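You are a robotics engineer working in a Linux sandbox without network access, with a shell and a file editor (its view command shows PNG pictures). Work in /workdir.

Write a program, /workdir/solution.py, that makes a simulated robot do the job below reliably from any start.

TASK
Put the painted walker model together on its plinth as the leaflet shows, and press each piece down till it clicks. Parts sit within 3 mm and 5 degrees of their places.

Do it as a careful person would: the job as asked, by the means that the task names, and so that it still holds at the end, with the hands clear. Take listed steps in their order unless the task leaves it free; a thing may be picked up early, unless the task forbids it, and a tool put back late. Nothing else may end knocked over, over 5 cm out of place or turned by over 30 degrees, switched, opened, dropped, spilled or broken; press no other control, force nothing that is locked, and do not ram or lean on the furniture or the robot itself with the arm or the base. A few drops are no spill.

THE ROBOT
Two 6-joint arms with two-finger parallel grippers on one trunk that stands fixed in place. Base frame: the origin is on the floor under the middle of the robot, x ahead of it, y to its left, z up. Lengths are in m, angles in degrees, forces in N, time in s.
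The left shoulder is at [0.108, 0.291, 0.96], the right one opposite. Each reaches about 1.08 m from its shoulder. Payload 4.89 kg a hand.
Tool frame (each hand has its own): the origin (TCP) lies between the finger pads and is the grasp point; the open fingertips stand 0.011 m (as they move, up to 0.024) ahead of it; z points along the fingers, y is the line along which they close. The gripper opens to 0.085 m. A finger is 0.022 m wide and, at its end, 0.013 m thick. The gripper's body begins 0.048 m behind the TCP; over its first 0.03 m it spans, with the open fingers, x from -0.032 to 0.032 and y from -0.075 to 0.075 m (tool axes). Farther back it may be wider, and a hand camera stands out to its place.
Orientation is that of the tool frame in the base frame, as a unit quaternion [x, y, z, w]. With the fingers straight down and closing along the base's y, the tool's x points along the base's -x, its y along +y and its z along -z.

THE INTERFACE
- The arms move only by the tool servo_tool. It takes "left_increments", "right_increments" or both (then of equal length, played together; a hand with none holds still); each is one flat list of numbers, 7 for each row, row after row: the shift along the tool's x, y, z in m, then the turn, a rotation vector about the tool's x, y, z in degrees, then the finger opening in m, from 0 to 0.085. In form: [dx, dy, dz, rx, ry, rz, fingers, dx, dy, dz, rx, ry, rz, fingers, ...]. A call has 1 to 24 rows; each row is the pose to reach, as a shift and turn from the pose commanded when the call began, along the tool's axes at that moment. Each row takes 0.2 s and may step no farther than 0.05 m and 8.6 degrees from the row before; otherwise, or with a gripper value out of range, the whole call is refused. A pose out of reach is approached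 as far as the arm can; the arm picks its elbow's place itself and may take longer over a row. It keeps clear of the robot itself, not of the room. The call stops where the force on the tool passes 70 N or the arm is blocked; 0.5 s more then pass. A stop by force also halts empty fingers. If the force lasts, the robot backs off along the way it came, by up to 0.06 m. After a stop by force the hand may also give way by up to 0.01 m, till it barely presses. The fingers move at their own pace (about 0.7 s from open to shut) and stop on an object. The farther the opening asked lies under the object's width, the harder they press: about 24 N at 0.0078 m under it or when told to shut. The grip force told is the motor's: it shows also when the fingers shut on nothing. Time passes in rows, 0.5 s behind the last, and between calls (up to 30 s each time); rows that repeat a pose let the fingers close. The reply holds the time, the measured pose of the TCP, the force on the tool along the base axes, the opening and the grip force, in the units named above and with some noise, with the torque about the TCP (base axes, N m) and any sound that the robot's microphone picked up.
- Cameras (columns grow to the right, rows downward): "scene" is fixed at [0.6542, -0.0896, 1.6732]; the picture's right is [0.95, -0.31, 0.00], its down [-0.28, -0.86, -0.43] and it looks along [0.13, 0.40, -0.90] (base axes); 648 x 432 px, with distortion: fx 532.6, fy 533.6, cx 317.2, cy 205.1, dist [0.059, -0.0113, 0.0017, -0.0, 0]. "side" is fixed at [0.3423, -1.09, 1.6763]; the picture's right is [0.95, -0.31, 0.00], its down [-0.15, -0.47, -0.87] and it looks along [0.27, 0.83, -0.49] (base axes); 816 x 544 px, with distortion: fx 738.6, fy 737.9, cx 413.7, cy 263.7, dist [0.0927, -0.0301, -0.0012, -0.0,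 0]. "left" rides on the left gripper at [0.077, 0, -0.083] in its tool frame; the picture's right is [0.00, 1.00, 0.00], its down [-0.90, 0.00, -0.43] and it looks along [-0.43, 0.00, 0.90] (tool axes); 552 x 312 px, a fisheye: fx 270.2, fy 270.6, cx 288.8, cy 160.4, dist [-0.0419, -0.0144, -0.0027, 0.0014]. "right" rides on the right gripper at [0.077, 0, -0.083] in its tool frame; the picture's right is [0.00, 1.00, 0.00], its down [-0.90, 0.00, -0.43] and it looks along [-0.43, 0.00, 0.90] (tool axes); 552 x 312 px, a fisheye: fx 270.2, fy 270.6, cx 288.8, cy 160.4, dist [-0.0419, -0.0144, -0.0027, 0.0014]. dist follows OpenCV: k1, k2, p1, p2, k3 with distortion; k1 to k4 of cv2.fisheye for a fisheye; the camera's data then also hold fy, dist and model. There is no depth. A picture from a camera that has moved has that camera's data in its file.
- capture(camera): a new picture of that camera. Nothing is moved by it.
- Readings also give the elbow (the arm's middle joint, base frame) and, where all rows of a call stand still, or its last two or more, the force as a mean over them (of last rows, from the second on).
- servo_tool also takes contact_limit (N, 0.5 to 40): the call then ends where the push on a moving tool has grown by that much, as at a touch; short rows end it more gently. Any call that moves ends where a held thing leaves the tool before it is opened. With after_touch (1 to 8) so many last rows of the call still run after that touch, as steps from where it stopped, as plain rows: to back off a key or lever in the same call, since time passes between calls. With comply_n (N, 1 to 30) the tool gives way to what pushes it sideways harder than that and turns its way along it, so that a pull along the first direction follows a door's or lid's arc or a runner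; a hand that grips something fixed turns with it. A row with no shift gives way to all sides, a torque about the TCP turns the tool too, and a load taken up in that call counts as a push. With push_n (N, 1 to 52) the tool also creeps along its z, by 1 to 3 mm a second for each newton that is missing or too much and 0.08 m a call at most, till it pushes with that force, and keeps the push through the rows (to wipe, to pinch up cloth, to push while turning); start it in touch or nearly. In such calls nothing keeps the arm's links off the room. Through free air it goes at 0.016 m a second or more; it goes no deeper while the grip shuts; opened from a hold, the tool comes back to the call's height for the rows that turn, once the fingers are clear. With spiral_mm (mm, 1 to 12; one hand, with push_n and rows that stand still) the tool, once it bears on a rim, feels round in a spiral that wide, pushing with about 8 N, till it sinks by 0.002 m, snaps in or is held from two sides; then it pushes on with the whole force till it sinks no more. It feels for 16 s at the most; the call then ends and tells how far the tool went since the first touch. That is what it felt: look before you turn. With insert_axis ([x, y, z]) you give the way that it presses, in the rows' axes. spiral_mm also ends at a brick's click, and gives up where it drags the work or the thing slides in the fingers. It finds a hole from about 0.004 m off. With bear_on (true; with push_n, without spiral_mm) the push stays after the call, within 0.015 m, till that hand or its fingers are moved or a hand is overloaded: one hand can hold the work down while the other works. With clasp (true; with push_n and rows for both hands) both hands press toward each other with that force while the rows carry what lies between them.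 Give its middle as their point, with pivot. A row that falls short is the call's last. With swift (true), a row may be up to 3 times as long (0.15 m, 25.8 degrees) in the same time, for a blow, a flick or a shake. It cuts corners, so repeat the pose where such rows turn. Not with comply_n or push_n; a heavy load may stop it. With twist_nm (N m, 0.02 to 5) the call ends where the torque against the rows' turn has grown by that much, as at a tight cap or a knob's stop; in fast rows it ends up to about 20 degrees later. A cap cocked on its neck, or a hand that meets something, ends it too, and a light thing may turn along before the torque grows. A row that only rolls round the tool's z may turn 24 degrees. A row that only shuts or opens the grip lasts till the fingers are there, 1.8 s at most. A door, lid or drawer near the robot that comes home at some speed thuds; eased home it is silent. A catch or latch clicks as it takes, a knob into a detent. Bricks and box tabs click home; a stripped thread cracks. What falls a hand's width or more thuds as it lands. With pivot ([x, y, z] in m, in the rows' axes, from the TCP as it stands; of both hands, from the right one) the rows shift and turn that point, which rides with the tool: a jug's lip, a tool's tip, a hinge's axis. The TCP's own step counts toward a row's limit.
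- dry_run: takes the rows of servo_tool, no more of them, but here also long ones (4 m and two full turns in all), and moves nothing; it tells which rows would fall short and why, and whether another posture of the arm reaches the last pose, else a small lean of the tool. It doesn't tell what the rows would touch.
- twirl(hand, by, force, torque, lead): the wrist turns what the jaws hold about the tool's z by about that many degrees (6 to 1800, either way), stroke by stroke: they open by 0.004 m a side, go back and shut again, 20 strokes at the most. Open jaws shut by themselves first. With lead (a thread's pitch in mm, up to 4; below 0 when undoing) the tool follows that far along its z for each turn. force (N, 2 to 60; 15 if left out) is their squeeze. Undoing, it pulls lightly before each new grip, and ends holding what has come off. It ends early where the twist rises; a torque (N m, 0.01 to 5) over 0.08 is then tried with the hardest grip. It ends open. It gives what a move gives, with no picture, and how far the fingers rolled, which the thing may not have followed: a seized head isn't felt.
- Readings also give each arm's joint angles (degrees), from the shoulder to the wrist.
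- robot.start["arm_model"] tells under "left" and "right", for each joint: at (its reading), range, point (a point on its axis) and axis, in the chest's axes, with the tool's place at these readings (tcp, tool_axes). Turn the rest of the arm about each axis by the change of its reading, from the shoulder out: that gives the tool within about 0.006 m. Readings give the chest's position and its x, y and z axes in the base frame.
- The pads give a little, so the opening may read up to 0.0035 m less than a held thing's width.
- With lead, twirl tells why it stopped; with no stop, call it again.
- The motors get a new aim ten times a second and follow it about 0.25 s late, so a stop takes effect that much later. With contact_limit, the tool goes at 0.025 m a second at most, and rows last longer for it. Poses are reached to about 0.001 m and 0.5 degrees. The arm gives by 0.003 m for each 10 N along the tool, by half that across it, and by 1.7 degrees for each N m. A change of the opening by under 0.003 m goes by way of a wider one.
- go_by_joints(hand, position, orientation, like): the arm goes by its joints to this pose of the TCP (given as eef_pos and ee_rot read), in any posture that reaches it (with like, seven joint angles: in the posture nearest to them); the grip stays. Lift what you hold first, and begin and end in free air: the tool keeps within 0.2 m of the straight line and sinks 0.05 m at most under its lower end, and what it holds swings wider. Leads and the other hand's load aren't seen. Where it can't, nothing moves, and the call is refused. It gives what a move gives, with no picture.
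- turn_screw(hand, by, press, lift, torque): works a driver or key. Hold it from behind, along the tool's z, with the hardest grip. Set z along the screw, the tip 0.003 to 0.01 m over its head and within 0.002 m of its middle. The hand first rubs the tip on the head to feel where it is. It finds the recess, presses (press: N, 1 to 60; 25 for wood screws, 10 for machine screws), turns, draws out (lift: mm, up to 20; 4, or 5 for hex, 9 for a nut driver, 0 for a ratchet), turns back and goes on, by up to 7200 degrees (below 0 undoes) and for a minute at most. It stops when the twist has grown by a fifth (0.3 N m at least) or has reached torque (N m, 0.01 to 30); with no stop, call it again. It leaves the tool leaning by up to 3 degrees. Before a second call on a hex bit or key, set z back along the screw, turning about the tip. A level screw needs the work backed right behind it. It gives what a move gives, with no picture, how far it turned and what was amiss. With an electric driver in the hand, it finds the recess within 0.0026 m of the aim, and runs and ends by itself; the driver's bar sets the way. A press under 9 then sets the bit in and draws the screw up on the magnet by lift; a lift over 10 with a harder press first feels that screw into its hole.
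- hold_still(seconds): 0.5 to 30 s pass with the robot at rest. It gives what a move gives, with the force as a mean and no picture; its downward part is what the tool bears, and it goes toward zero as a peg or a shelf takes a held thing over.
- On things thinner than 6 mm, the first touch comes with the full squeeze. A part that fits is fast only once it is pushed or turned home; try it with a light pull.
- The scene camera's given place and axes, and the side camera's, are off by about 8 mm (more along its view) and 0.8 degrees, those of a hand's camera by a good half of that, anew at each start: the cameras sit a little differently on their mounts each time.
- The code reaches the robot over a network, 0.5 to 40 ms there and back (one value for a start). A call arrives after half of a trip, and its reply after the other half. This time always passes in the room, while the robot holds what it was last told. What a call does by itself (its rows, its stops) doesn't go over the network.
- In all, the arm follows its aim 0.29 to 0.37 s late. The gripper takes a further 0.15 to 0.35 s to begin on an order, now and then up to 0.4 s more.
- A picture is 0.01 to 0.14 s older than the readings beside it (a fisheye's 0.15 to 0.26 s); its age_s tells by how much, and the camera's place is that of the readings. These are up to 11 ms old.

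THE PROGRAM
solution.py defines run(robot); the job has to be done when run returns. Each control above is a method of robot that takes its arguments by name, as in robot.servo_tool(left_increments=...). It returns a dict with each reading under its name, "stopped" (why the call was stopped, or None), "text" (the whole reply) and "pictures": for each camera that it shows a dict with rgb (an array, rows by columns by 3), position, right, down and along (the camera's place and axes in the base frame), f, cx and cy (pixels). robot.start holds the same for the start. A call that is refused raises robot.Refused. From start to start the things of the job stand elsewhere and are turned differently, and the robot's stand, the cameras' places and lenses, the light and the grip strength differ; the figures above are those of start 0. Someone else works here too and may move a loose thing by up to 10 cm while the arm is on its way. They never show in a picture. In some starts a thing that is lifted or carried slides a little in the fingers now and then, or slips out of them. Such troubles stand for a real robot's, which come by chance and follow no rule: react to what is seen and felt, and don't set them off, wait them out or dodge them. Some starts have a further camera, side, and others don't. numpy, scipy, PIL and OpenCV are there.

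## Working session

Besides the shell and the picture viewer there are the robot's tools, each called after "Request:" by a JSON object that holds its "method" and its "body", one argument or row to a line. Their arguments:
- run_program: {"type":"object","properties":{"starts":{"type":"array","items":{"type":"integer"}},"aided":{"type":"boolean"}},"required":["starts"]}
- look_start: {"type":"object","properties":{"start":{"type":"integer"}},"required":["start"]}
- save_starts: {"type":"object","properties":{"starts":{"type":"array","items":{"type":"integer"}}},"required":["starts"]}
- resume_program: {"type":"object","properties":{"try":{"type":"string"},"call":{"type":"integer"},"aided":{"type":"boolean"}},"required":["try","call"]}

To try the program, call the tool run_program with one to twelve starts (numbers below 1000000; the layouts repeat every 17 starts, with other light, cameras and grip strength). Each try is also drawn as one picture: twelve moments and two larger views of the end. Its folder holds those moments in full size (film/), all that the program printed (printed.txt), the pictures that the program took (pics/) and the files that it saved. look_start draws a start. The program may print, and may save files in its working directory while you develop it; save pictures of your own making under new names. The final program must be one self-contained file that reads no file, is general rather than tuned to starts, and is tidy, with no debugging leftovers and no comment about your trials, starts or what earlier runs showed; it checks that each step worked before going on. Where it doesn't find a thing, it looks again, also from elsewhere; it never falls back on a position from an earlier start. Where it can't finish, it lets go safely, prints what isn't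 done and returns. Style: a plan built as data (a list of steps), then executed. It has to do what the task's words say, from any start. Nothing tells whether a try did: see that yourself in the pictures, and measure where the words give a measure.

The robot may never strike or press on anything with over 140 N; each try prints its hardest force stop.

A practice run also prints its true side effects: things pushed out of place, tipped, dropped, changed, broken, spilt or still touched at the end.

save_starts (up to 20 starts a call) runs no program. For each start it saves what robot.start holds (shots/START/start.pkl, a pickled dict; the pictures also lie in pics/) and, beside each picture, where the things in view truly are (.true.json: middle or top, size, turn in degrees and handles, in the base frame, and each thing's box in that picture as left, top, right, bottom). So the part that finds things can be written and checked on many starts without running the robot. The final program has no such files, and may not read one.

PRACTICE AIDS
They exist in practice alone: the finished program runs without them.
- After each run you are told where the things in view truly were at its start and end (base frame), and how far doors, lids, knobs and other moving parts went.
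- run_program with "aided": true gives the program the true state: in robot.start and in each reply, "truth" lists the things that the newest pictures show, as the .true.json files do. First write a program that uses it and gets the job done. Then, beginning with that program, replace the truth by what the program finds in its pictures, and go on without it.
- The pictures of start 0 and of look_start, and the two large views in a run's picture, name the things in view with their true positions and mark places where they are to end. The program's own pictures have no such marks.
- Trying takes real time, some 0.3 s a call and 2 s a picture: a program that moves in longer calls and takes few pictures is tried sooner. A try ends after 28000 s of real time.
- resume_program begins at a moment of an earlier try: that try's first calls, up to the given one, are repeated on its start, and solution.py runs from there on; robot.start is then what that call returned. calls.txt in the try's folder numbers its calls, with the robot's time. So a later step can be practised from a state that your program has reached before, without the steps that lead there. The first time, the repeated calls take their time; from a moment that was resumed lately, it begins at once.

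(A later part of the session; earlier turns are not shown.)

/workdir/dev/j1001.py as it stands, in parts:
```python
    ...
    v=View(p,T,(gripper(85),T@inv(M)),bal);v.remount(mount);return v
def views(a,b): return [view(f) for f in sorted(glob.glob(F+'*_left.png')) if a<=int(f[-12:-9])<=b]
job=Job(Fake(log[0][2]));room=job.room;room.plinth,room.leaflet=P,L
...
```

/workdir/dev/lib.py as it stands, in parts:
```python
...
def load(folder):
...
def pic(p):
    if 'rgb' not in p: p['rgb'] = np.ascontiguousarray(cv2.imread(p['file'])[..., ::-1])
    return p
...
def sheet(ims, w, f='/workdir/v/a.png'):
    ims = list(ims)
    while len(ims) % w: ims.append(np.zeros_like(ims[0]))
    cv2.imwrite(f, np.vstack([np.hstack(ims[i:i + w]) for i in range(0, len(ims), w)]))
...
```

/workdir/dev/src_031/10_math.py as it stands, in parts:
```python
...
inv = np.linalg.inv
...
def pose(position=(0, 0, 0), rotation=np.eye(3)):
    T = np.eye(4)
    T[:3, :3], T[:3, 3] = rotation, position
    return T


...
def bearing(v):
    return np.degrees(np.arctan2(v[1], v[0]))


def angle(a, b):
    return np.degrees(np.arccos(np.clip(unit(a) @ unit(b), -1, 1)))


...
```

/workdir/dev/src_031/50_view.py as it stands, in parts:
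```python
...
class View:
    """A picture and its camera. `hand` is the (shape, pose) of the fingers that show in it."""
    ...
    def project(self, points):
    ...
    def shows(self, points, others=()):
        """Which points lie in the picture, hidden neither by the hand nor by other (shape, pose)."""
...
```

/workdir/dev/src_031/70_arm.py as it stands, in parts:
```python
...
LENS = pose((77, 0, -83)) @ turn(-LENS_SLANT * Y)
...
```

View /workdir/runs/031_start1059/film.png

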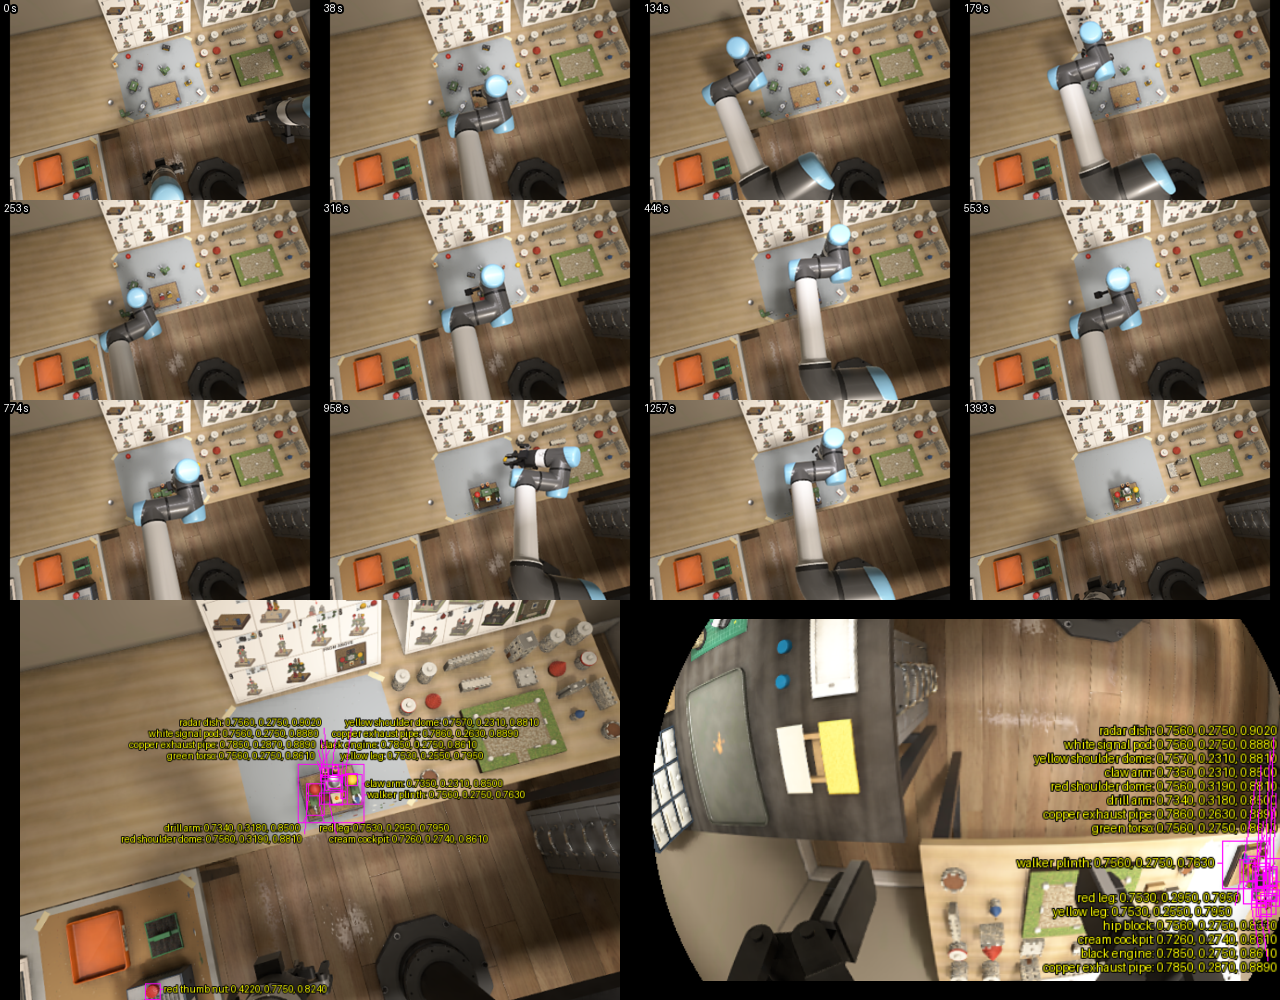

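```bash
cd /workdir/dev; cat pics.py; ls ../runs/031_start1059 ../runs/031_start1059/film; ls ../runs/031_start1059/pics | wc -l; cat ../runs/031_start1059/printed.txt; head -5 ../runs/031_start1059/calls.txt; cat ../runs/031_start1059/pics/$(ls ../runs/031_start1059/pics | grep json | sed -n 8p)
```

```text
"""pics.py RUN lo hi [width] : contact sheet of a try's own pictures"""
from lib import *
f='/workdir/runs/'+sys.argv[1]+'/pics/';lo,hi=map(int,sys.argv[2:4]);ims=[]
for p in sorted(glob.glob(f+'*.png')):
    n=int(os.path.basename(p).split('_')[0])
    if lo<=n<=hi and ('left' in p or 'right' in p):
        im=cv2.imread(p);j=json.load(open(p[:-3]+'json'));T=camera_pose(j)@inv(LENS)
        cv2.putText(im,'%d tcp %.0f %.0f %.0f lean %.0f'%(n,*T[:3,3],angle(T[:3,2],-Z)),(4,16),0,.55,(0,255,0),2);ims.append(im)
sheet(ims,int(sys.argv[4]) if len(sys.argv)>4 else 3)
../runs/031_start1059:
calls.txt
film
film.png
pics
printed.txt
solution.py

../runs/031_start1059/film:
00_0s.png
01_38s.png
02_134s.png
03_179s.png
04_253s.png
05_316s.png
06_446s.png
07_553s.png
08_774s.png
09_958s.png
10_1257s.png
11_1393s.png
344
1 8.4 s servo_tool
2 12.4 s servo_tool
3 12.4 s capture
4 21.3 s servo_tool
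5 21.4 s capture
{"position": [0.7934, 0.3633, 0.9543], "right": [0.9302, -0.3668, -0.0049], "down": [-0.33, -0.8426, 0.4254], "along": [-0.1602, -0.3941, -0.905], "f": 270.2, "cx": 288.8, "cy": 160.4, "fy": 270.6, "dist": [-0.0419, -0.0144, -0.0027, 0.0014], "model": "fisheye", "age_s": 0.239}
```

```bash
cd /workdir/dev; export OMP_NUM_THREADS=1 OPENBLAS_NUM_THREADS=1; ls ../runs/031_start1059/pics | grep png | tr '\n' ' ' | sed 's/_left.png//g'; echo; awk '$1>=335 && $1<=560 {printf "%s:%s:%s ", $1,$2,substr($4,1,1)}' ../runs/031_start1059/calls.txt; python3 - <<'E'
from lib import *
f='/workdir/runs/031_start1059/film/'
ims=[]
for n in sorted(os.listdir(f))[7:]+['00_0s.png']:
    im=cv2.imread(f+n);print(im.shape);h,w=im.shape[:2]
    c=cv2.resize(im[int(.12*h):int(.6*h),int(.33*w):int(.85*w)],(630,390),interpolation=cv2.INTER_CUBIC);cv2.putText(c,n,(4,16),0,.55,(0,255,0),2);ims.append(c)
sheet(ims,3)
E
```

```text
000 000_right.png 000_scene.png 000_side.png 004 007 009 012 014 018 021 023 027 029 033 035 038 040 043 045 048 052 055 066 069 073 075 085 088 091 095 097 107 109 115 117 119 127 135 137 142 144 146 153 165 167 172 175 177 187 190 194 196 206 209 213 215 225 228 232 234 236 246 248 252 254 257 267 269 276 279 281 292 294 298 304 306 308 311 313 317 319 321 324 327 329 331 333 335 337 339 341 343 345 348 350 356 358 366 369 371 374 382 385 389 392 394 405 408 411 416 418 421 423 425 428 431 435 438 443 447 455 457 459 461 463 465 468 471 474 480 483 491 493 495 497 499 502 507 509 511 513 515 517 520 524 532 535 537 539 541 543 545 547 551 553 557 559 561 571 573 577 579 582 592 594 597 599 601 611 613 615 
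335:777.4:s 336:778.4:s 337:781.5:s 338:782.4:s 339:784.2:s 340:785.4:s 341:786.6:s 342:786.7:c 343:793.8:s 344:794.8:s 345:794.9:c 346:798.6:s 347:799.7:s 348:801.9:s 349:801.9:c 350:807.2:s 351:808.0:s 352:808.1:c 353:810.9:s 354:810.9:c 355:813.9:s 356:814.9:s 357:815.9:s 358:817.0:s 359:820.4:s 360:821.2:s 361:823.2:s 362:824.7:s 363:825.9:s 364:826.0:c 365:834.6:s 366:835.4:s 367:835.5:c 368:839.2:s 369:841.3:s 370:841.3:c 371:844.0:s 372:845.2:s 373:850.4:s 374:852.8:s 375:852.9:c 376:857.8:s 377:857.9:c 378:861.6:s 379:861.6:c 380:865.4:s 381:865.4:c 382:870.4:s 383:870.4:c 384:883.2:s 385:885.1:s 386:885.1:c 387:894.6:s 388:895.8:s 389:895.9:c 390:905.5:s 391:907.9:s 392:908.0:c 393:943.0:s 394:944.6:s 395:944.7:c 396:948.3:s 397:949.3:s 398:950.3:s 399:952.6:s 400:952.6:c 401:958.0:s 402:959.8:s 403:959.9:c 404:961.7:s 405:962.5:s 406:964.5:s 407:966.0:s 408:967.2:s 409:972.5:s 410:976.9:s 411:976.9:c 412:981.9:s 413:981.9:c 414:985.6:s 415:985.7:c 416:989.4:s 417:989.4:c 418:993.2:s 419:993.2:c 420:1004.3:s 421:1004.3:c 422:1012.5:s 423:1012.6:c 424:1021.6:s 425:1024.7:s 426:1024.7:c 427:1059.7:s 428:1062.5:s 429:1062.6:c 430:1066.4:s 431:1067.4:s 432:1068.5:s 433:1070.5:s 434:1070.5:c 435:1076.2:s 436:1079.6:s 437:1079.7:c 438:1081.6:s 439:1084.5:s 440:1085.3:s 441:1087.5:s 442:1088.8:s 443:1090.0:s 444:1094.1:s 445:1094.2:c 446:1099.1:s 447:1099.2:c 448:1102.9:s 449:1102.9:c 450:1106.6:s 451:1106.7:c 452:1110.4:s 453:1110.4:c 454:1126.5:s 455:1126.6:c 456:1130.3:s 457:1132.3:s 458:1137.6:s 459:1142.0:s 460:1142.0:c 461:1147.0:s 462:1147.0:c 463:1150.7:s 464:1150.8:c 465:1154.5:s 466:1154.5:c 467:1158.2:s 468:1158.3:c 469:1172.6:s 470:1172.6:c 471:1176.3:s 472:1178.6:s 473:1178.6:c 474:1184.1:s 475:1188.1:s 476:1188.2:c 477:1190.4:s 478:1191.2:s 479:1193.3:s 480:1194.7:s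 481:1196.0:s 482:1202.4:s 483:1204.0:s 484:1204.1:c 485:1209.4:s 486:1211.2:s 487:1211.2:c 488:1216.2:s 489:1216.2:c 490:1220.0:s 491:1220.0:c 492:1223.7:s 493:1223.7:c 494:1227.5:s 495:1227.5:c 496:1238.8:s 497:1238.8:c 498:1248.0:s 499:1248.0:c 500:1257.4:s 501:1260.4:s 502:1260.4:c 503:1271.0:s 504:1271.1:c 505:1274.7:s 506:1275.7:s 507:1277.7:s 508:1277.8:c 509:1283.5:s 510:1283.6:c 511:1286.7:s 512:1286.7:c 513:1289.5:s 514:1290.6:s 515:1291.6:s 516:1292.7:s 517:1295.9:s 518:1296.7:s 519:1298.6:s 520:1299.8:s 521:1301.0:s 522:1301.1:c 523:1307.4:s 524:1307.5:c 525:1311.1:s 526:1312.1:s 527:1314.3:s 528:1314.4:c 529:1319.6:s 530:1319.7:c 531:1324.5:s 532:1324.5:c 533:1327.5:s 534:1328.5:s 535:1329.6:s 536:1330.6:s 537:1333.4:s 538:1334.3:s 539:1336.5:s 540:1337.9:s 541:1339.2:s 542:1339.2:c 543:1344.7:s 544:1344.8:c 545:1348.5:s 546:1350.8:s 547:1350.8:c 548:1356.7:s 549:1356.7:c 550:1360.0:s 551:1360.0:c 552:1363.5:s 553:1364.5:s 554:1365.6:s 555:1366.6:s 556:1370.0:s 557:1370.9:s 558:1372.9:s 559:1374.1:s 560:1375.4:s (400, 640, 3)
(400, 640, 3)
(400, 640, 3)
(400, 640, 3)
(400, 640, 3)
(400, 640, 3)
```

View /workdir/v/a.png

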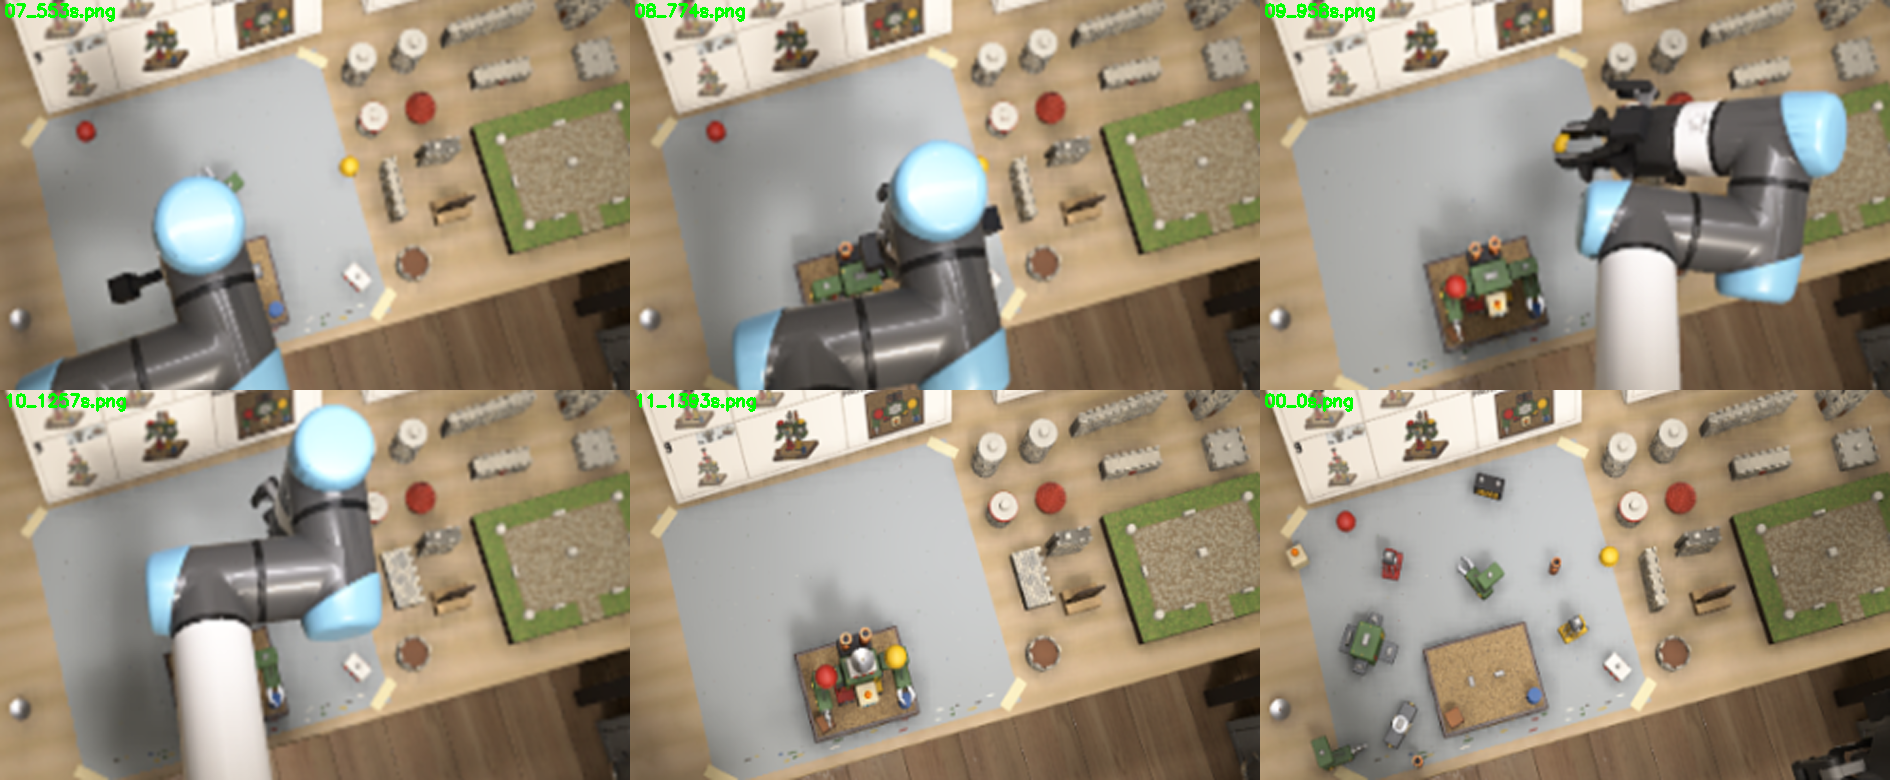

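```bash
cd /workdir/dev; export OMP_NUM_THREADS=1 OPENBLAS_NUM_THREADS=1; cat > crop_fin.py <<'E'
"""crop_fin.py RUN x y z lo hi [size]: crops round a point in a final-build try's hand pictures, with the tool pose"""
from lib import *
f='/workdir/runs/'+sys.argv[1]+'/pics/';P=np.array(sys.argv[2:5],float);lo,hi=map(int,sys.argv[5:7]);S=int(sys.argv[7]) if len(sys.argv)>7 else 150;ims=[]
for p in sorted(glob.glob(f+'*.png')):
    n=int(os.path.basename(p).split('_')[0])
    if lo<=n<=hi and ('left' in p or 'right' in p):
        j=json.load(open(p[:-3]+'json'));j['file']=p;v=View(pic(j));T=pose(1000*np.array(j['position']),np.c_[-np.array(j['down']),j['right'],j['along']])@inv(LENS)
        print(n,'tcp',T[:3,3].round(),'lean %.0f toward %.0f camz %.2f'%(angle(T[:3,2],-Z),bearing(T[:3,2]),T[2,0]))
        if not v.shows(np.array([P]))[0]: continue
        u=v.project(P);im=cv2.resize(cv2.getRectSubPix(v.rgb[...,::-1].copy(),(S,S),tuple(map(float,u))),(200,200),interpolation=cv2.INTER_CUBIC)
        cv2.putText(im,str(n),(2,14),0,.5,(0,255,0),2);ims.append(im)
sheet(ims,9)
E
timeout 200 python3 crop_fin.py 031_start1059 845 5 760 385 565
```

```text
385 tcp [1005.  414.  830.] lean 12 toward 3 camz -0.20
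389 tcp [1020.  414.  766.] lean 12 toward 1 camz -0.21
392 tcp [756. 326. 925.] lean 12 toward -90 camz -0.21
394 tcp [756. 327. 918.] lean 13 toward -90 camz -0.22
405 tcp [757. 334. 960.] lean 12 toward -90 camz -0.22
408 tcp [879.  57. 831.] lean 0 toward 87 camz -0.00
411 tcp [879.  57. 766.] lean 0 toward -172 camz 0.00
416 tcp [891.  59. 914.] lean 10 toward 5 camz 0.18
418 tcp [867.  99. 911.] lean 0 toward 85 camz 0.01
421 tcp [839.  75. 910.] lean 1 toward 137 camz 0.01
423 tcp [841.  39. 912.] lean 1 toward -135 camz 0.02
425 tcp [886.  49. 914.] lean 10 toward -54 camz 0.18
428 tcp [871.  90. 859.] lean 9 toward -20 camz -0.16
431 tcp [902.  78. 865.] lean 11 toward -77 camz 0.19
435 tcp [897.  99. 826.] lean 19 toward -72 camz -0.33
438 tcp [911. 131. 813.] lean 43 toward -110 camz 0.68
443 tcp [908.  85. 767.] lean 43 toward -109 camz 0.68
447 tcp [880. 127. 794.] lean 47 toward 59 camz -0.74
455 tcp [896. 142. 915.] lean 10 toward 11 camz 0.18
457 tcp [870. 178. 910.] lean 1 toward 78 camz 0.01
459 tcp [846. 151. 911.] lean 1 toward 150 camz 0.01
461 tcp [847. 117. 910.] lean 1 toward -141 camz 0.02
463 tcp [878.  97. 911.] lean 0 toward -115 camz 0.01
465 tcp [900. 160. 826.] lean 1 toward 172 camz 0.01
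468 tcp [900. 160. 827.] lean 0 toward -108 camz 0.01
471 tcp [899. 158. 828.] lean 0 toward 39 camz 0.01
474 tcp [909. 228. 801.] lean 56 toward -107 camz 0.82
480 tcp [903. 172. 764.] lean 56 toward -106 camz 0.83
483 tcp [889. 162. 796.] lean 36 toward -120 camz -0.58
491 tcp [895. 155. 916.] lean 10 toward 10 camz 0.18
493 tcp [868. 190. 910.] lean 1 toward 93 camz 0.01
495 tcp [845. 168. 911.] lean 1 toward 154 camz 0.01
497 tcp [849. 131. 910.] lean 1 toward -146 camz 0.01
499 tcp [878. 111. 910.] lean 1 toward -108 camz 0.01
502 tcp [848.  95. 815.] lean 43 toward 58 camz -0.68
507 tcp [896. 160. 914.] lean 11 toward 12 camz 0.19
509 tcp [869. 193. 910.] lean 0 toward 129 camz 0.01
511 tcp [845. 169. 911.] lean 1 toward 164 camz 0.01
513 tcp [849. 133. 909.] lean 0 toward -156 camz 0.01
515 tcp [879. 114. 910.] lean 0 toward -87 camz 0.01
517 tcp [862. 113. 828.] lean 24 toward 61 camz -0.40
520 tcp [875. 137. 768.] lean 24 toward 62 camz -0.40
524 tcp [875. 139. 787.] lean 66 toward 60 camz 0.91
532 tcp [883. 155. 830.] lean 0 toward -142 camz 0.00
535 tcp [897. 153. 915.] lean 11 toward 14 camz 0.19
537 tcp [867. 192. 910.] lean 0 toward 140 camz 0.01
539 tcp [845. 165. 911.] lean 1 toward 163 camz 0.02
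541 tcp [850. 133. 910.] lean 0 toward -157 camz 0.01
543 tcp [877. 112. 911.] lean 1 toward -74 camz 0.01
545 tcp [879. 156. 827.] lean 1 toward 168 camz 0.01
547 tcp [879. 158. 828.] lean 1 toward -111 camz 0.01
551 tcp [881. 156. 828.] lean 0 toward 71 camz 0.01
553 tcp [878. 157. 829.] lean 0 toward 114 camz 0.00
557 tcp [879. 157. 765.] lean 1 toward -129 camz 0.00
559 tcp [756. 227. 921.] lean 1 toward 176 camz 0.00
561 tcp [757. 227. 911.] lean 1 toward 127 camz 0.01
```

View /workdir/v/a.png

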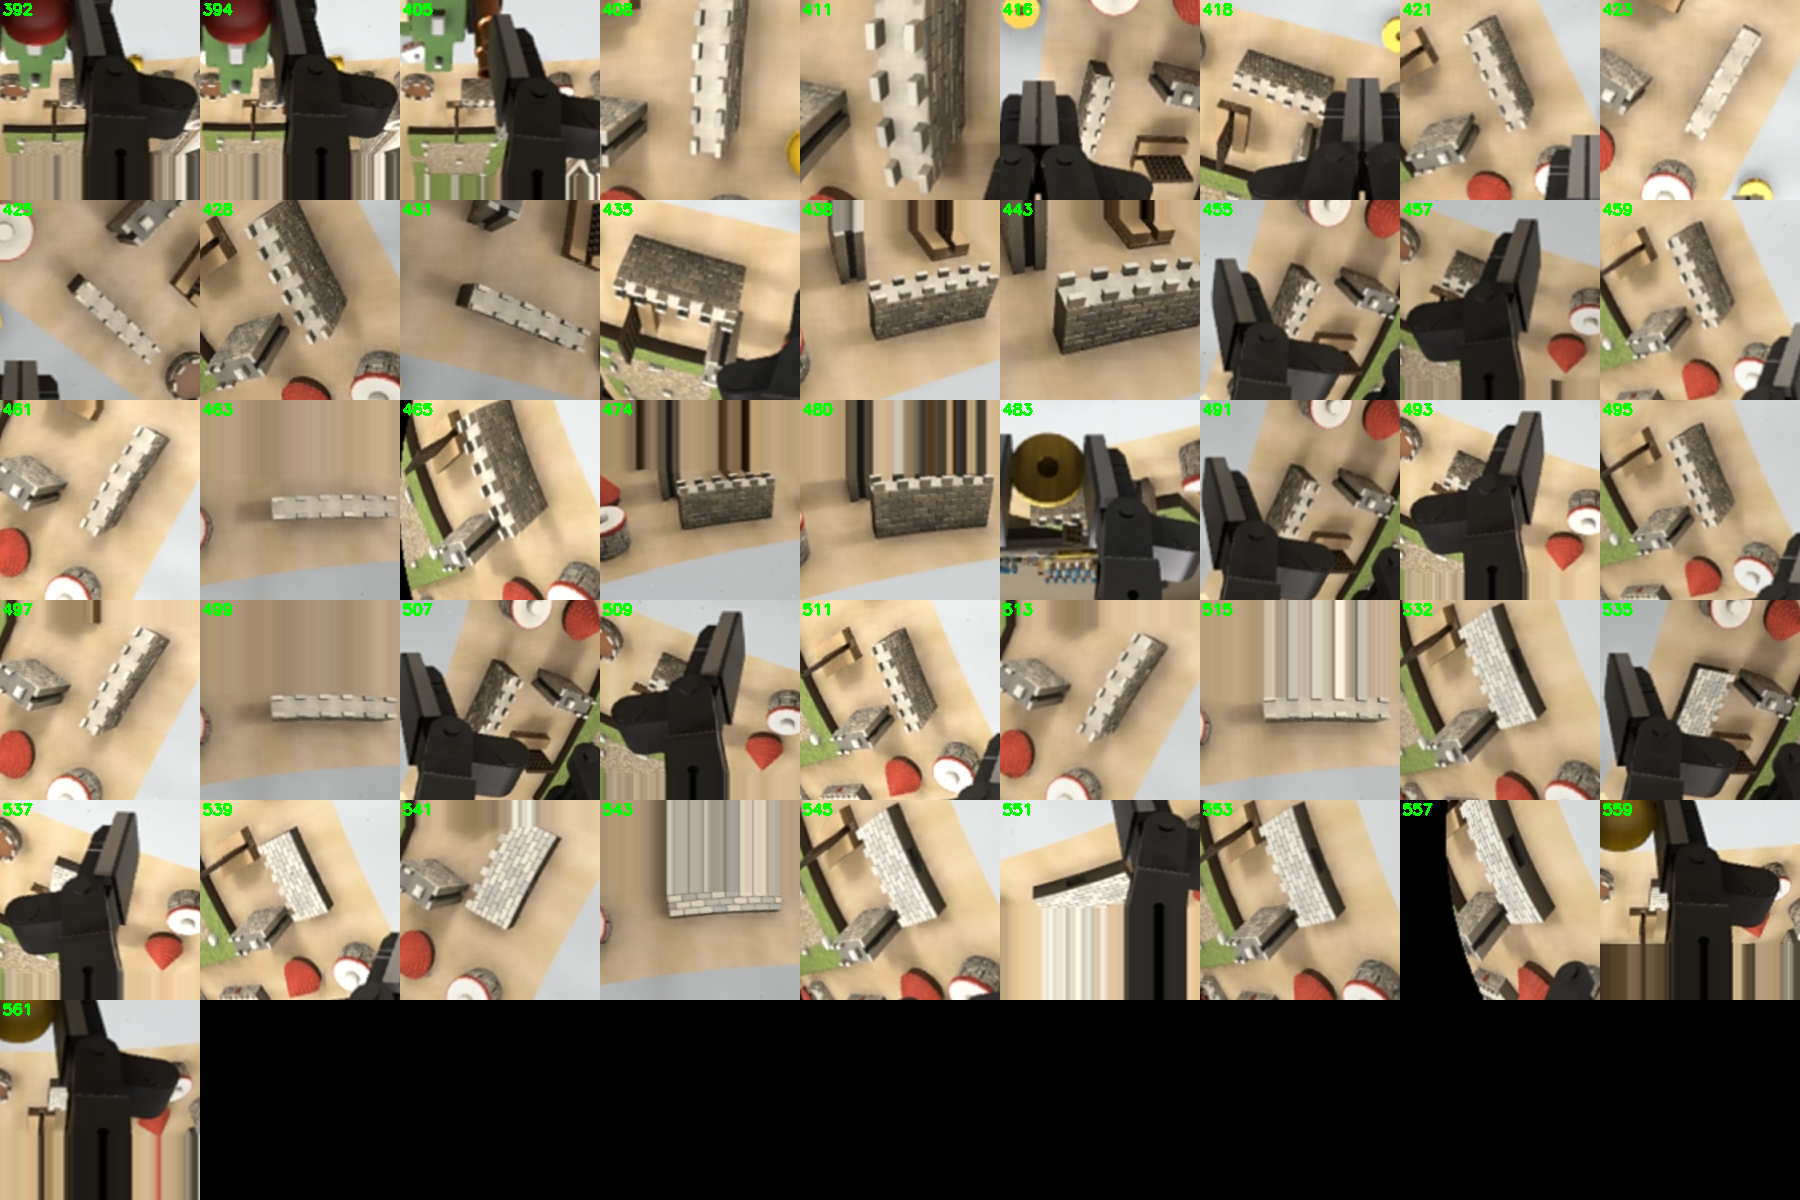

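```bash
cd /workdir; cat src/60_find.py
```

```text
# --------------------------------------------------------------------------------------
# Finding things
# --------------------------------------------------------------------------------------

# Each paint: redness and its spread, yellowness and its spread, brightness when facing up.
PAINTS = {
    "sand": (18, 6, 35, 7, 140), "brown": (14, 9, 16, 11, 95), "clay": (37, 8, 45, 8, 105),
    "blue": (-19, 10, -42, 16, 145), "red": (88, 22, 53, 14, 105), "yellow": (20, 12, 76, 17, 185),
    "green": (-19, 7, 25, 8, 112), "cream": (8, 6, 22, 8, 195), "orange": (52, 16, 75, 16, 160),
    "cyan": (-16, 12, -5, 14, 145), "black": (2, 6, 2, 7, 76), "grille": (20, 10, 52, 20, 130),
    "iron": (-1, 6, 2, 7, 95), "steel": (2, 6, 5, 7, 140), "stud": (1, 6, 4, 7, 195),
    "copper": (42, 13, 46, 14, 135), "white": (0, 5, 1, 7, 245), "brass": (19, 10, 55, 18, 125),
    "soot": (35, 25, 35, 25, 48), "pink": (42, 22, 27, 14, 125),
}


def tones(rgb):
    """Redness, yellowness and log brightness."""
    r, g, b = np.moveaxis(rgb, -1, 0)
    light = (r + g + b) / 3
    return 100 * (r - g) / (light + 20), 100 * ((r + g) / 2 - b) / (light + 20), np.log(light + 1)


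def likeness(tone, paint, facing_up):
    """From 0 to 1: how much these tones look like the paint, on a top (1) or on a side (0).
    A side is darker, and may take a warm glow from a wooden table."""
    red, red_spread, yellow, yellow_spread, light = PAINTS[paint]
    redder, yellower = tone[0] - red, tone[1] - yellow
    glow = np.clip(0.4 * redder + 0.8 * yellower, 0, np.float32(18 - 12 * facing_up ** 2))
    shade = np.abs(tone[2] - np.log(light * (0.55 + 0.45 * facing_up), dtype=np.float32))
    return np.exp(-0.5 * (((redder - glow / 2) / red_spread) ** 2 + ((yellower - glow) / yellow_spread) ** 2
                          + (np.maximum(shade - 0.15, 0) / 0.3) ** 2))


def streaks(image, faint):
    """Cosine and sine of twice the direction in which the image changes; near 0 where the change
    is faint beside the brightness."""
    dx, dy = (cv2.Sobel(np.log(image + 20), -1, *order, scale=1 / 8) for order in ((1, 0), (0, 1)))
    xx, yy, xy = (cv2.transform(product, np.ones((1, 3))) for product in (dx * dx, dy * dy, dx * dy))
    return np.dstack([xx - yy, 2 * xy]) / (xx + yy + faint ** 2)[..., None]


def rate(shape, T, views, others, chance=0.01):
    """From 0 to 1: how well the pictures show this shape's edges and paints at the pose T. It falls
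    steeply where no greater share of the edges is met than `chance` may give."""
    edges, colours = np.zeros(2), {}
    for view in views:
        points, ways, weights = edges_in(view, shape, T, others)
        if not len(points):
            continue
        sharpness = (200 / norm(apply(T, shape.middle) - view.eye)) ** 2
        pixels = view.project(points)
        u, v = unit(view.project(points + 0.1 * ways) - pixels).T
        response = (view.streaks(pixels) * np.c_[v * v - u * u, -2 * u * v]).sum(1)
        edges += sharpness * np.array([weights @ response, weights.sum()])

        points, faces = shape.skin(apply(inv(T), view.eye), max(2, shape.radius / 16))
        shown = view.shows(apply(T, points), others)
        if shown.any():
            tone = np.array(tones(view.colours(view.project(apply(T, points[shown]))[None])[0]))
            paints, up = shape.paints[faces[shown]], np.clip(shape.normals[faces[shown]] @ T[2, :3], 0, 1)
            for paint in set(paints):
                own = paints == paint
                sums = np.array([likeness(tone[:, own], paint, up[own]).sum(), own.sum()])
                colours[paint] = colours.get(paint, 0) + sharpness * sums
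    if not colours:
        return 0.0
    matched, area = np.array(list(colours.values())).T
    colour = np.exp(np.average(np.log(0.05 + 0.95 * matched / area), weights=np.sqrt(area)))
    met = max(edges[0] / edges[1], 0)
    return float(np.sqrt(met * colour) * min(met / chance, 1) ** 2)


class Overview:
    """Pictures merged on level slices over a stretch of the table, to search it densely."""

    def __init__(self, views, site, half_size, pitch=2.0):
        self.views, self.axes, self.pitch, self.slices = views, pose(rotation=site[:3, :3]), pitch, {}
        self.grid = apply(site, lattice(*(np.arange(-half, half, pitch) for half in half_size), [0])[:, :, 0])

    def slice(self, level):
        """For the slice at this height: the merged streaks, and for each view, packed small, the
        cells where it counts with its shares and tones there. Near and steep views count the most."""
        if level not in self.slices:
            points, images, weights = self.grid + level * Z, [], []
            for view in self.views:
                pixels, rays = view.project(points), view.eye - points
                quality = np.float32(rays[..., 2] / np.einsum("...i,...i", rays, rays))
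                weights.append(read(view.free, pixels, cv2.INTER_NEAREST) * quality * quality * quality)
                images.append(np.float16(view.colours(pixels)))
            total, merged, samples = sum(weights) + 1e-15, 0, []
            for weight, image in zip(weights, map(np.float32, images)):
                shares = weight / total
                merged += shares[..., None] * streaks(image, 0.035)
                counts = shares > 0.08
                samples.append((np.packbits(counts), np.float16([shares[counts], *tones(image[counts])])))
            self.slices[level] = np.float16(merged), samples
        return self.slices[level]

    def paint(self, level, paint, facing_up):
        sums = np.zeros(self.grid.shape[:2], np.float32)
        for counts, sample in self.slice(level)[1]:
            shares, *tone = np.float32(sample)
            sums.ravel()[np.unpackbits(counts, count=sums.size) > 0] += shares * likeness(tone, paint, facing_up)
        return sums

    def guesses(self, shape, rest, turns, count):
        """The likeliest poses of a shape that lies as `rest` says, turned by up to `turns` degrees."""
        (spots, paints, ups), (marks, ways) = template(shape, rest)
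        rim = int(2 * shape.radius / self.pitch)

        def padded(image):
            return cv2.copyMakeBorder(image, rim, rim, rim, rim, cv2.BORDER_CONSTANT)

        def shifted(image, point):
            a, b = rim + np.round(point[:2] / self.pitch).astype(int)
            return image[a:a + self.grid.shape[0], b:b + self.grid.shape[1]]

        keys = [(4 * round(spot[2] / 4), paint, up) for spot, paint, up in zip(spots, paints, ups)]
        amounts = Counter(paints.tolist())
        paint_maps = {key: padded(self.paint(*key)) for key in set(keys)}
        levels = [4 * round(mark[2] / 4) for mark in marks]
        edge_maps = {level: cv2.split(padded(np.float32(self.slice(level)[0]))) for level in set(levels)}
        yaws = np.arange(0, max(turns, 1), min(15, 150 * self.pitch / shape.radius))
        scores, found = np.empty((len(yaws), *self.grid.shape[:2]), np.float32), []
        for k, yaw in enumerate(yaws):
            R = turn(yaw * Z)
            matched = dict.fromkeys(amounts, 0)
            for key, spot in zip(keys, apply(R, spots)):
                matched[key[1]] += shifted(paint_maps[key], spot)
            logs = (np.log(0.05 + matched[paint] / amount) * amount for paint, amount in amounts.items())
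            colour = np.exp(sum(logs) / len(spots))
            edge = sum(shifted(edge_maps[level][0], mark) * float(u * u - v * v)
                       - shifted(edge_maps[level][1], mark) * float(2 * u * v)
                       for level, mark, (u, v, _) in zip(levels, apply(R, marks), apply(R, ways)))
            scores[k] = colour * np.maximum(edge, 0) / len(marks)
        while len(found) < count and scores.max() > 0:
            k, a, b = np.unravel_index(scores.argmax(), scores.shape)
            found.append((scores[k, a, b], pose(self.grid[a, b]) @ self.axes @ turn(yaws[k] * Z) @ rest.pose))
            gap = np.abs(yaws - yaws[k])
            scores[np.minimum(gap, turns - gap) < 35, max(a - 6, 0):a + 7, max(b - 6, 0):b + 7] = 0
        return found


@cache
def template(shape, rest):
    """Some points on a lying shape's paints and on its edges, as they show from above."""
    lying = Shape([moved(rest.pose, solid) for solid in shape.solids])
    eyes = lying.middle + 400 * np.array([Z] + [apply(turn(a * Z), (0.5, 0, 0.87)) for a in range(15, 360, 60)])
    spots, faces = map(np.concatenate, zip(*(lying.skin(eye, lying.radius / 14) for eye in eyes)))
    _, paint, amount = np.unique(lying.paints[faces], return_inverse=True, return_counts=True)
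    order = np.argsort(paint, kind="stable")
    i = order[spread(amount[paint[order]] ** -0.3, 48)]
    marks, ways, weights = lying.outline(lying.middle + 2000 * Z)
    j = spread(weights, 48)
    return ((spots[i], lying.paints[faces[i]], (lying.normals[faces[i], 2] > 0.7).astype(int)),
            (marks[j], unit(ways[j] * (1, 1, 0))))


def spread(weights, count):
    """So many indices, evenly spread by weight."""
    return np.searchsorted(np.cumsum(weights), (np.arange(count) + 0.5) / count * weights.sum())


ON_TABLE = 4, 4, 0.01, 0.01, 0.01, 8
ASKEW = 4, 4, 2, 6, 6, 8


@dataclass(eq=False)
class Sighting:
    """A pose at which the pictures may show a part, how far that may be off, how well they do and
    how many. It counts for less if the `earlier` views, taken while the part was elsewhere, show it too."""
    kind: Kind
    pose: np.ndarray
    doubt: tuple = ON_TABLE
    earlier: tuple = ()
    rating: float = 0
    witnesses: int = 0

    @property
    def middle(self):
        return apply(self.pose, self.kind.shape.middle)

    def agrees(self, T, shift, degrees):
        """Whether the part at the pose T would be within so many mm and degrees of this one."""
        between = inv(T) @ self.pose
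        spin = bearing(between[:3, 0]) + self.kind.period / 2
        spin = spin % self.kind.period - self.kind.period / 2 if self.kind.period else 0
        return norm(between[:3, 3]) < shift and max(angle(between[:3, 2], Z), abs(spin)) < degrees

    def overlaps(self, shape, T):
        if norm(self.middle - apply(T, shape.middle)) > self.kind.shape.radius + shape.radius:
            return False
        return np.mean(shape.clearance(apply(inv(T) @ self.pose, self.kind.shape.cloud[::5])) < 0) > 0.03

    def nearest(self, views, others):
        return sorted((view for view in views if view.shows(self.middle[None], others)[0]),
                      key=lambda view: norm(view.eye - self.middle))[:4]

    def examine(self, views, others, starts=around(0, 0)):
        """Refine the pose and the rating with the nearest views."""
        shape, views = self.kind.shape, self.nearest(views, others)
        self.pose = align(shape, self.pose, views, others, self.doubt, starts=starts)
        self.rating = rate(shape, self.pose, views, others, 0.01 if self.kind is PLINTH else 0.46)
        self.witnesses = len(views)
        #@ self.raw = self.rating, rate(shape, self.pose, self.nearest(self.earlier, []), [])
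        if rate(shape, self.pose, self.nearest(self.earlier, []), []) > 0.5 * self.rating:
            self.rating *= 0.6
        return self

    def tilted(self, rotvec):
        """The same, turned about its middle."""
        T = pose(self.middle) @ turn(rotvec) @ pose(-self.middle) @ self.pose
        return Sighting(self.kind, T, ASKEW, self.earlier)


def leaflet_in(views, plinth):
    """The foot of the leaflet, as a pose with its x along it: the long line behind the plinth
    beyond which the table turns to bright paper."""
    lines = [plinth @ turn(yaw * Z) @ pose(y * Y) for yaw in np.arange(-30, 30, 1.5) for y in range(179, 450, 3)]
    marks = lattice((4, -4), np.arange(-150, 151, 15), [0])[:, :, 0, (1, 0, 2)].reshape(-1, 3)
    points, rises = np.array([apply(T, marks) for T in lines]), []
    for view in views:
        pixels = view.project(points)
        blue = np.log(read(view.smooth, pixels)[..., 2] + 20)
        blue[read(view.free, pixels, cv2.INTER_NEAREST) == 0] = np.nan
        rises.append(np.subtract(*np.split(blue, 2, axis=1)))
    rises = np.hstack(rises)
    return lines[np.argmax(np.nansum(np.clip(rises, -0.15, 0.15), 1) / (np.isfinite(rises).sum(1) + 20))]


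def clutter_in(views, site, half_size):
    """Points above the table that every view shows as busy: things that are not of the kit."""
    grid = apply(site, lattice(*(np.arange(-half, half, 4) for half in half_size), np.arange(12, 105, 10)))
    seen = busy = 0
    for view in views:
        pixels = view.project(grid.reshape(len(grid), -1, 3))
        free = read(view.free, pixels, cv2.INTER_NEAREST)
        seen, busy = seen + free, busy + free * read(view.busy, pixels, cv2.INTER_NEAREST)
    return grid[np.cumprod(((seen > 1) & (busy == seen)).reshape(grid.shape[:3]), 2) > 0]
```

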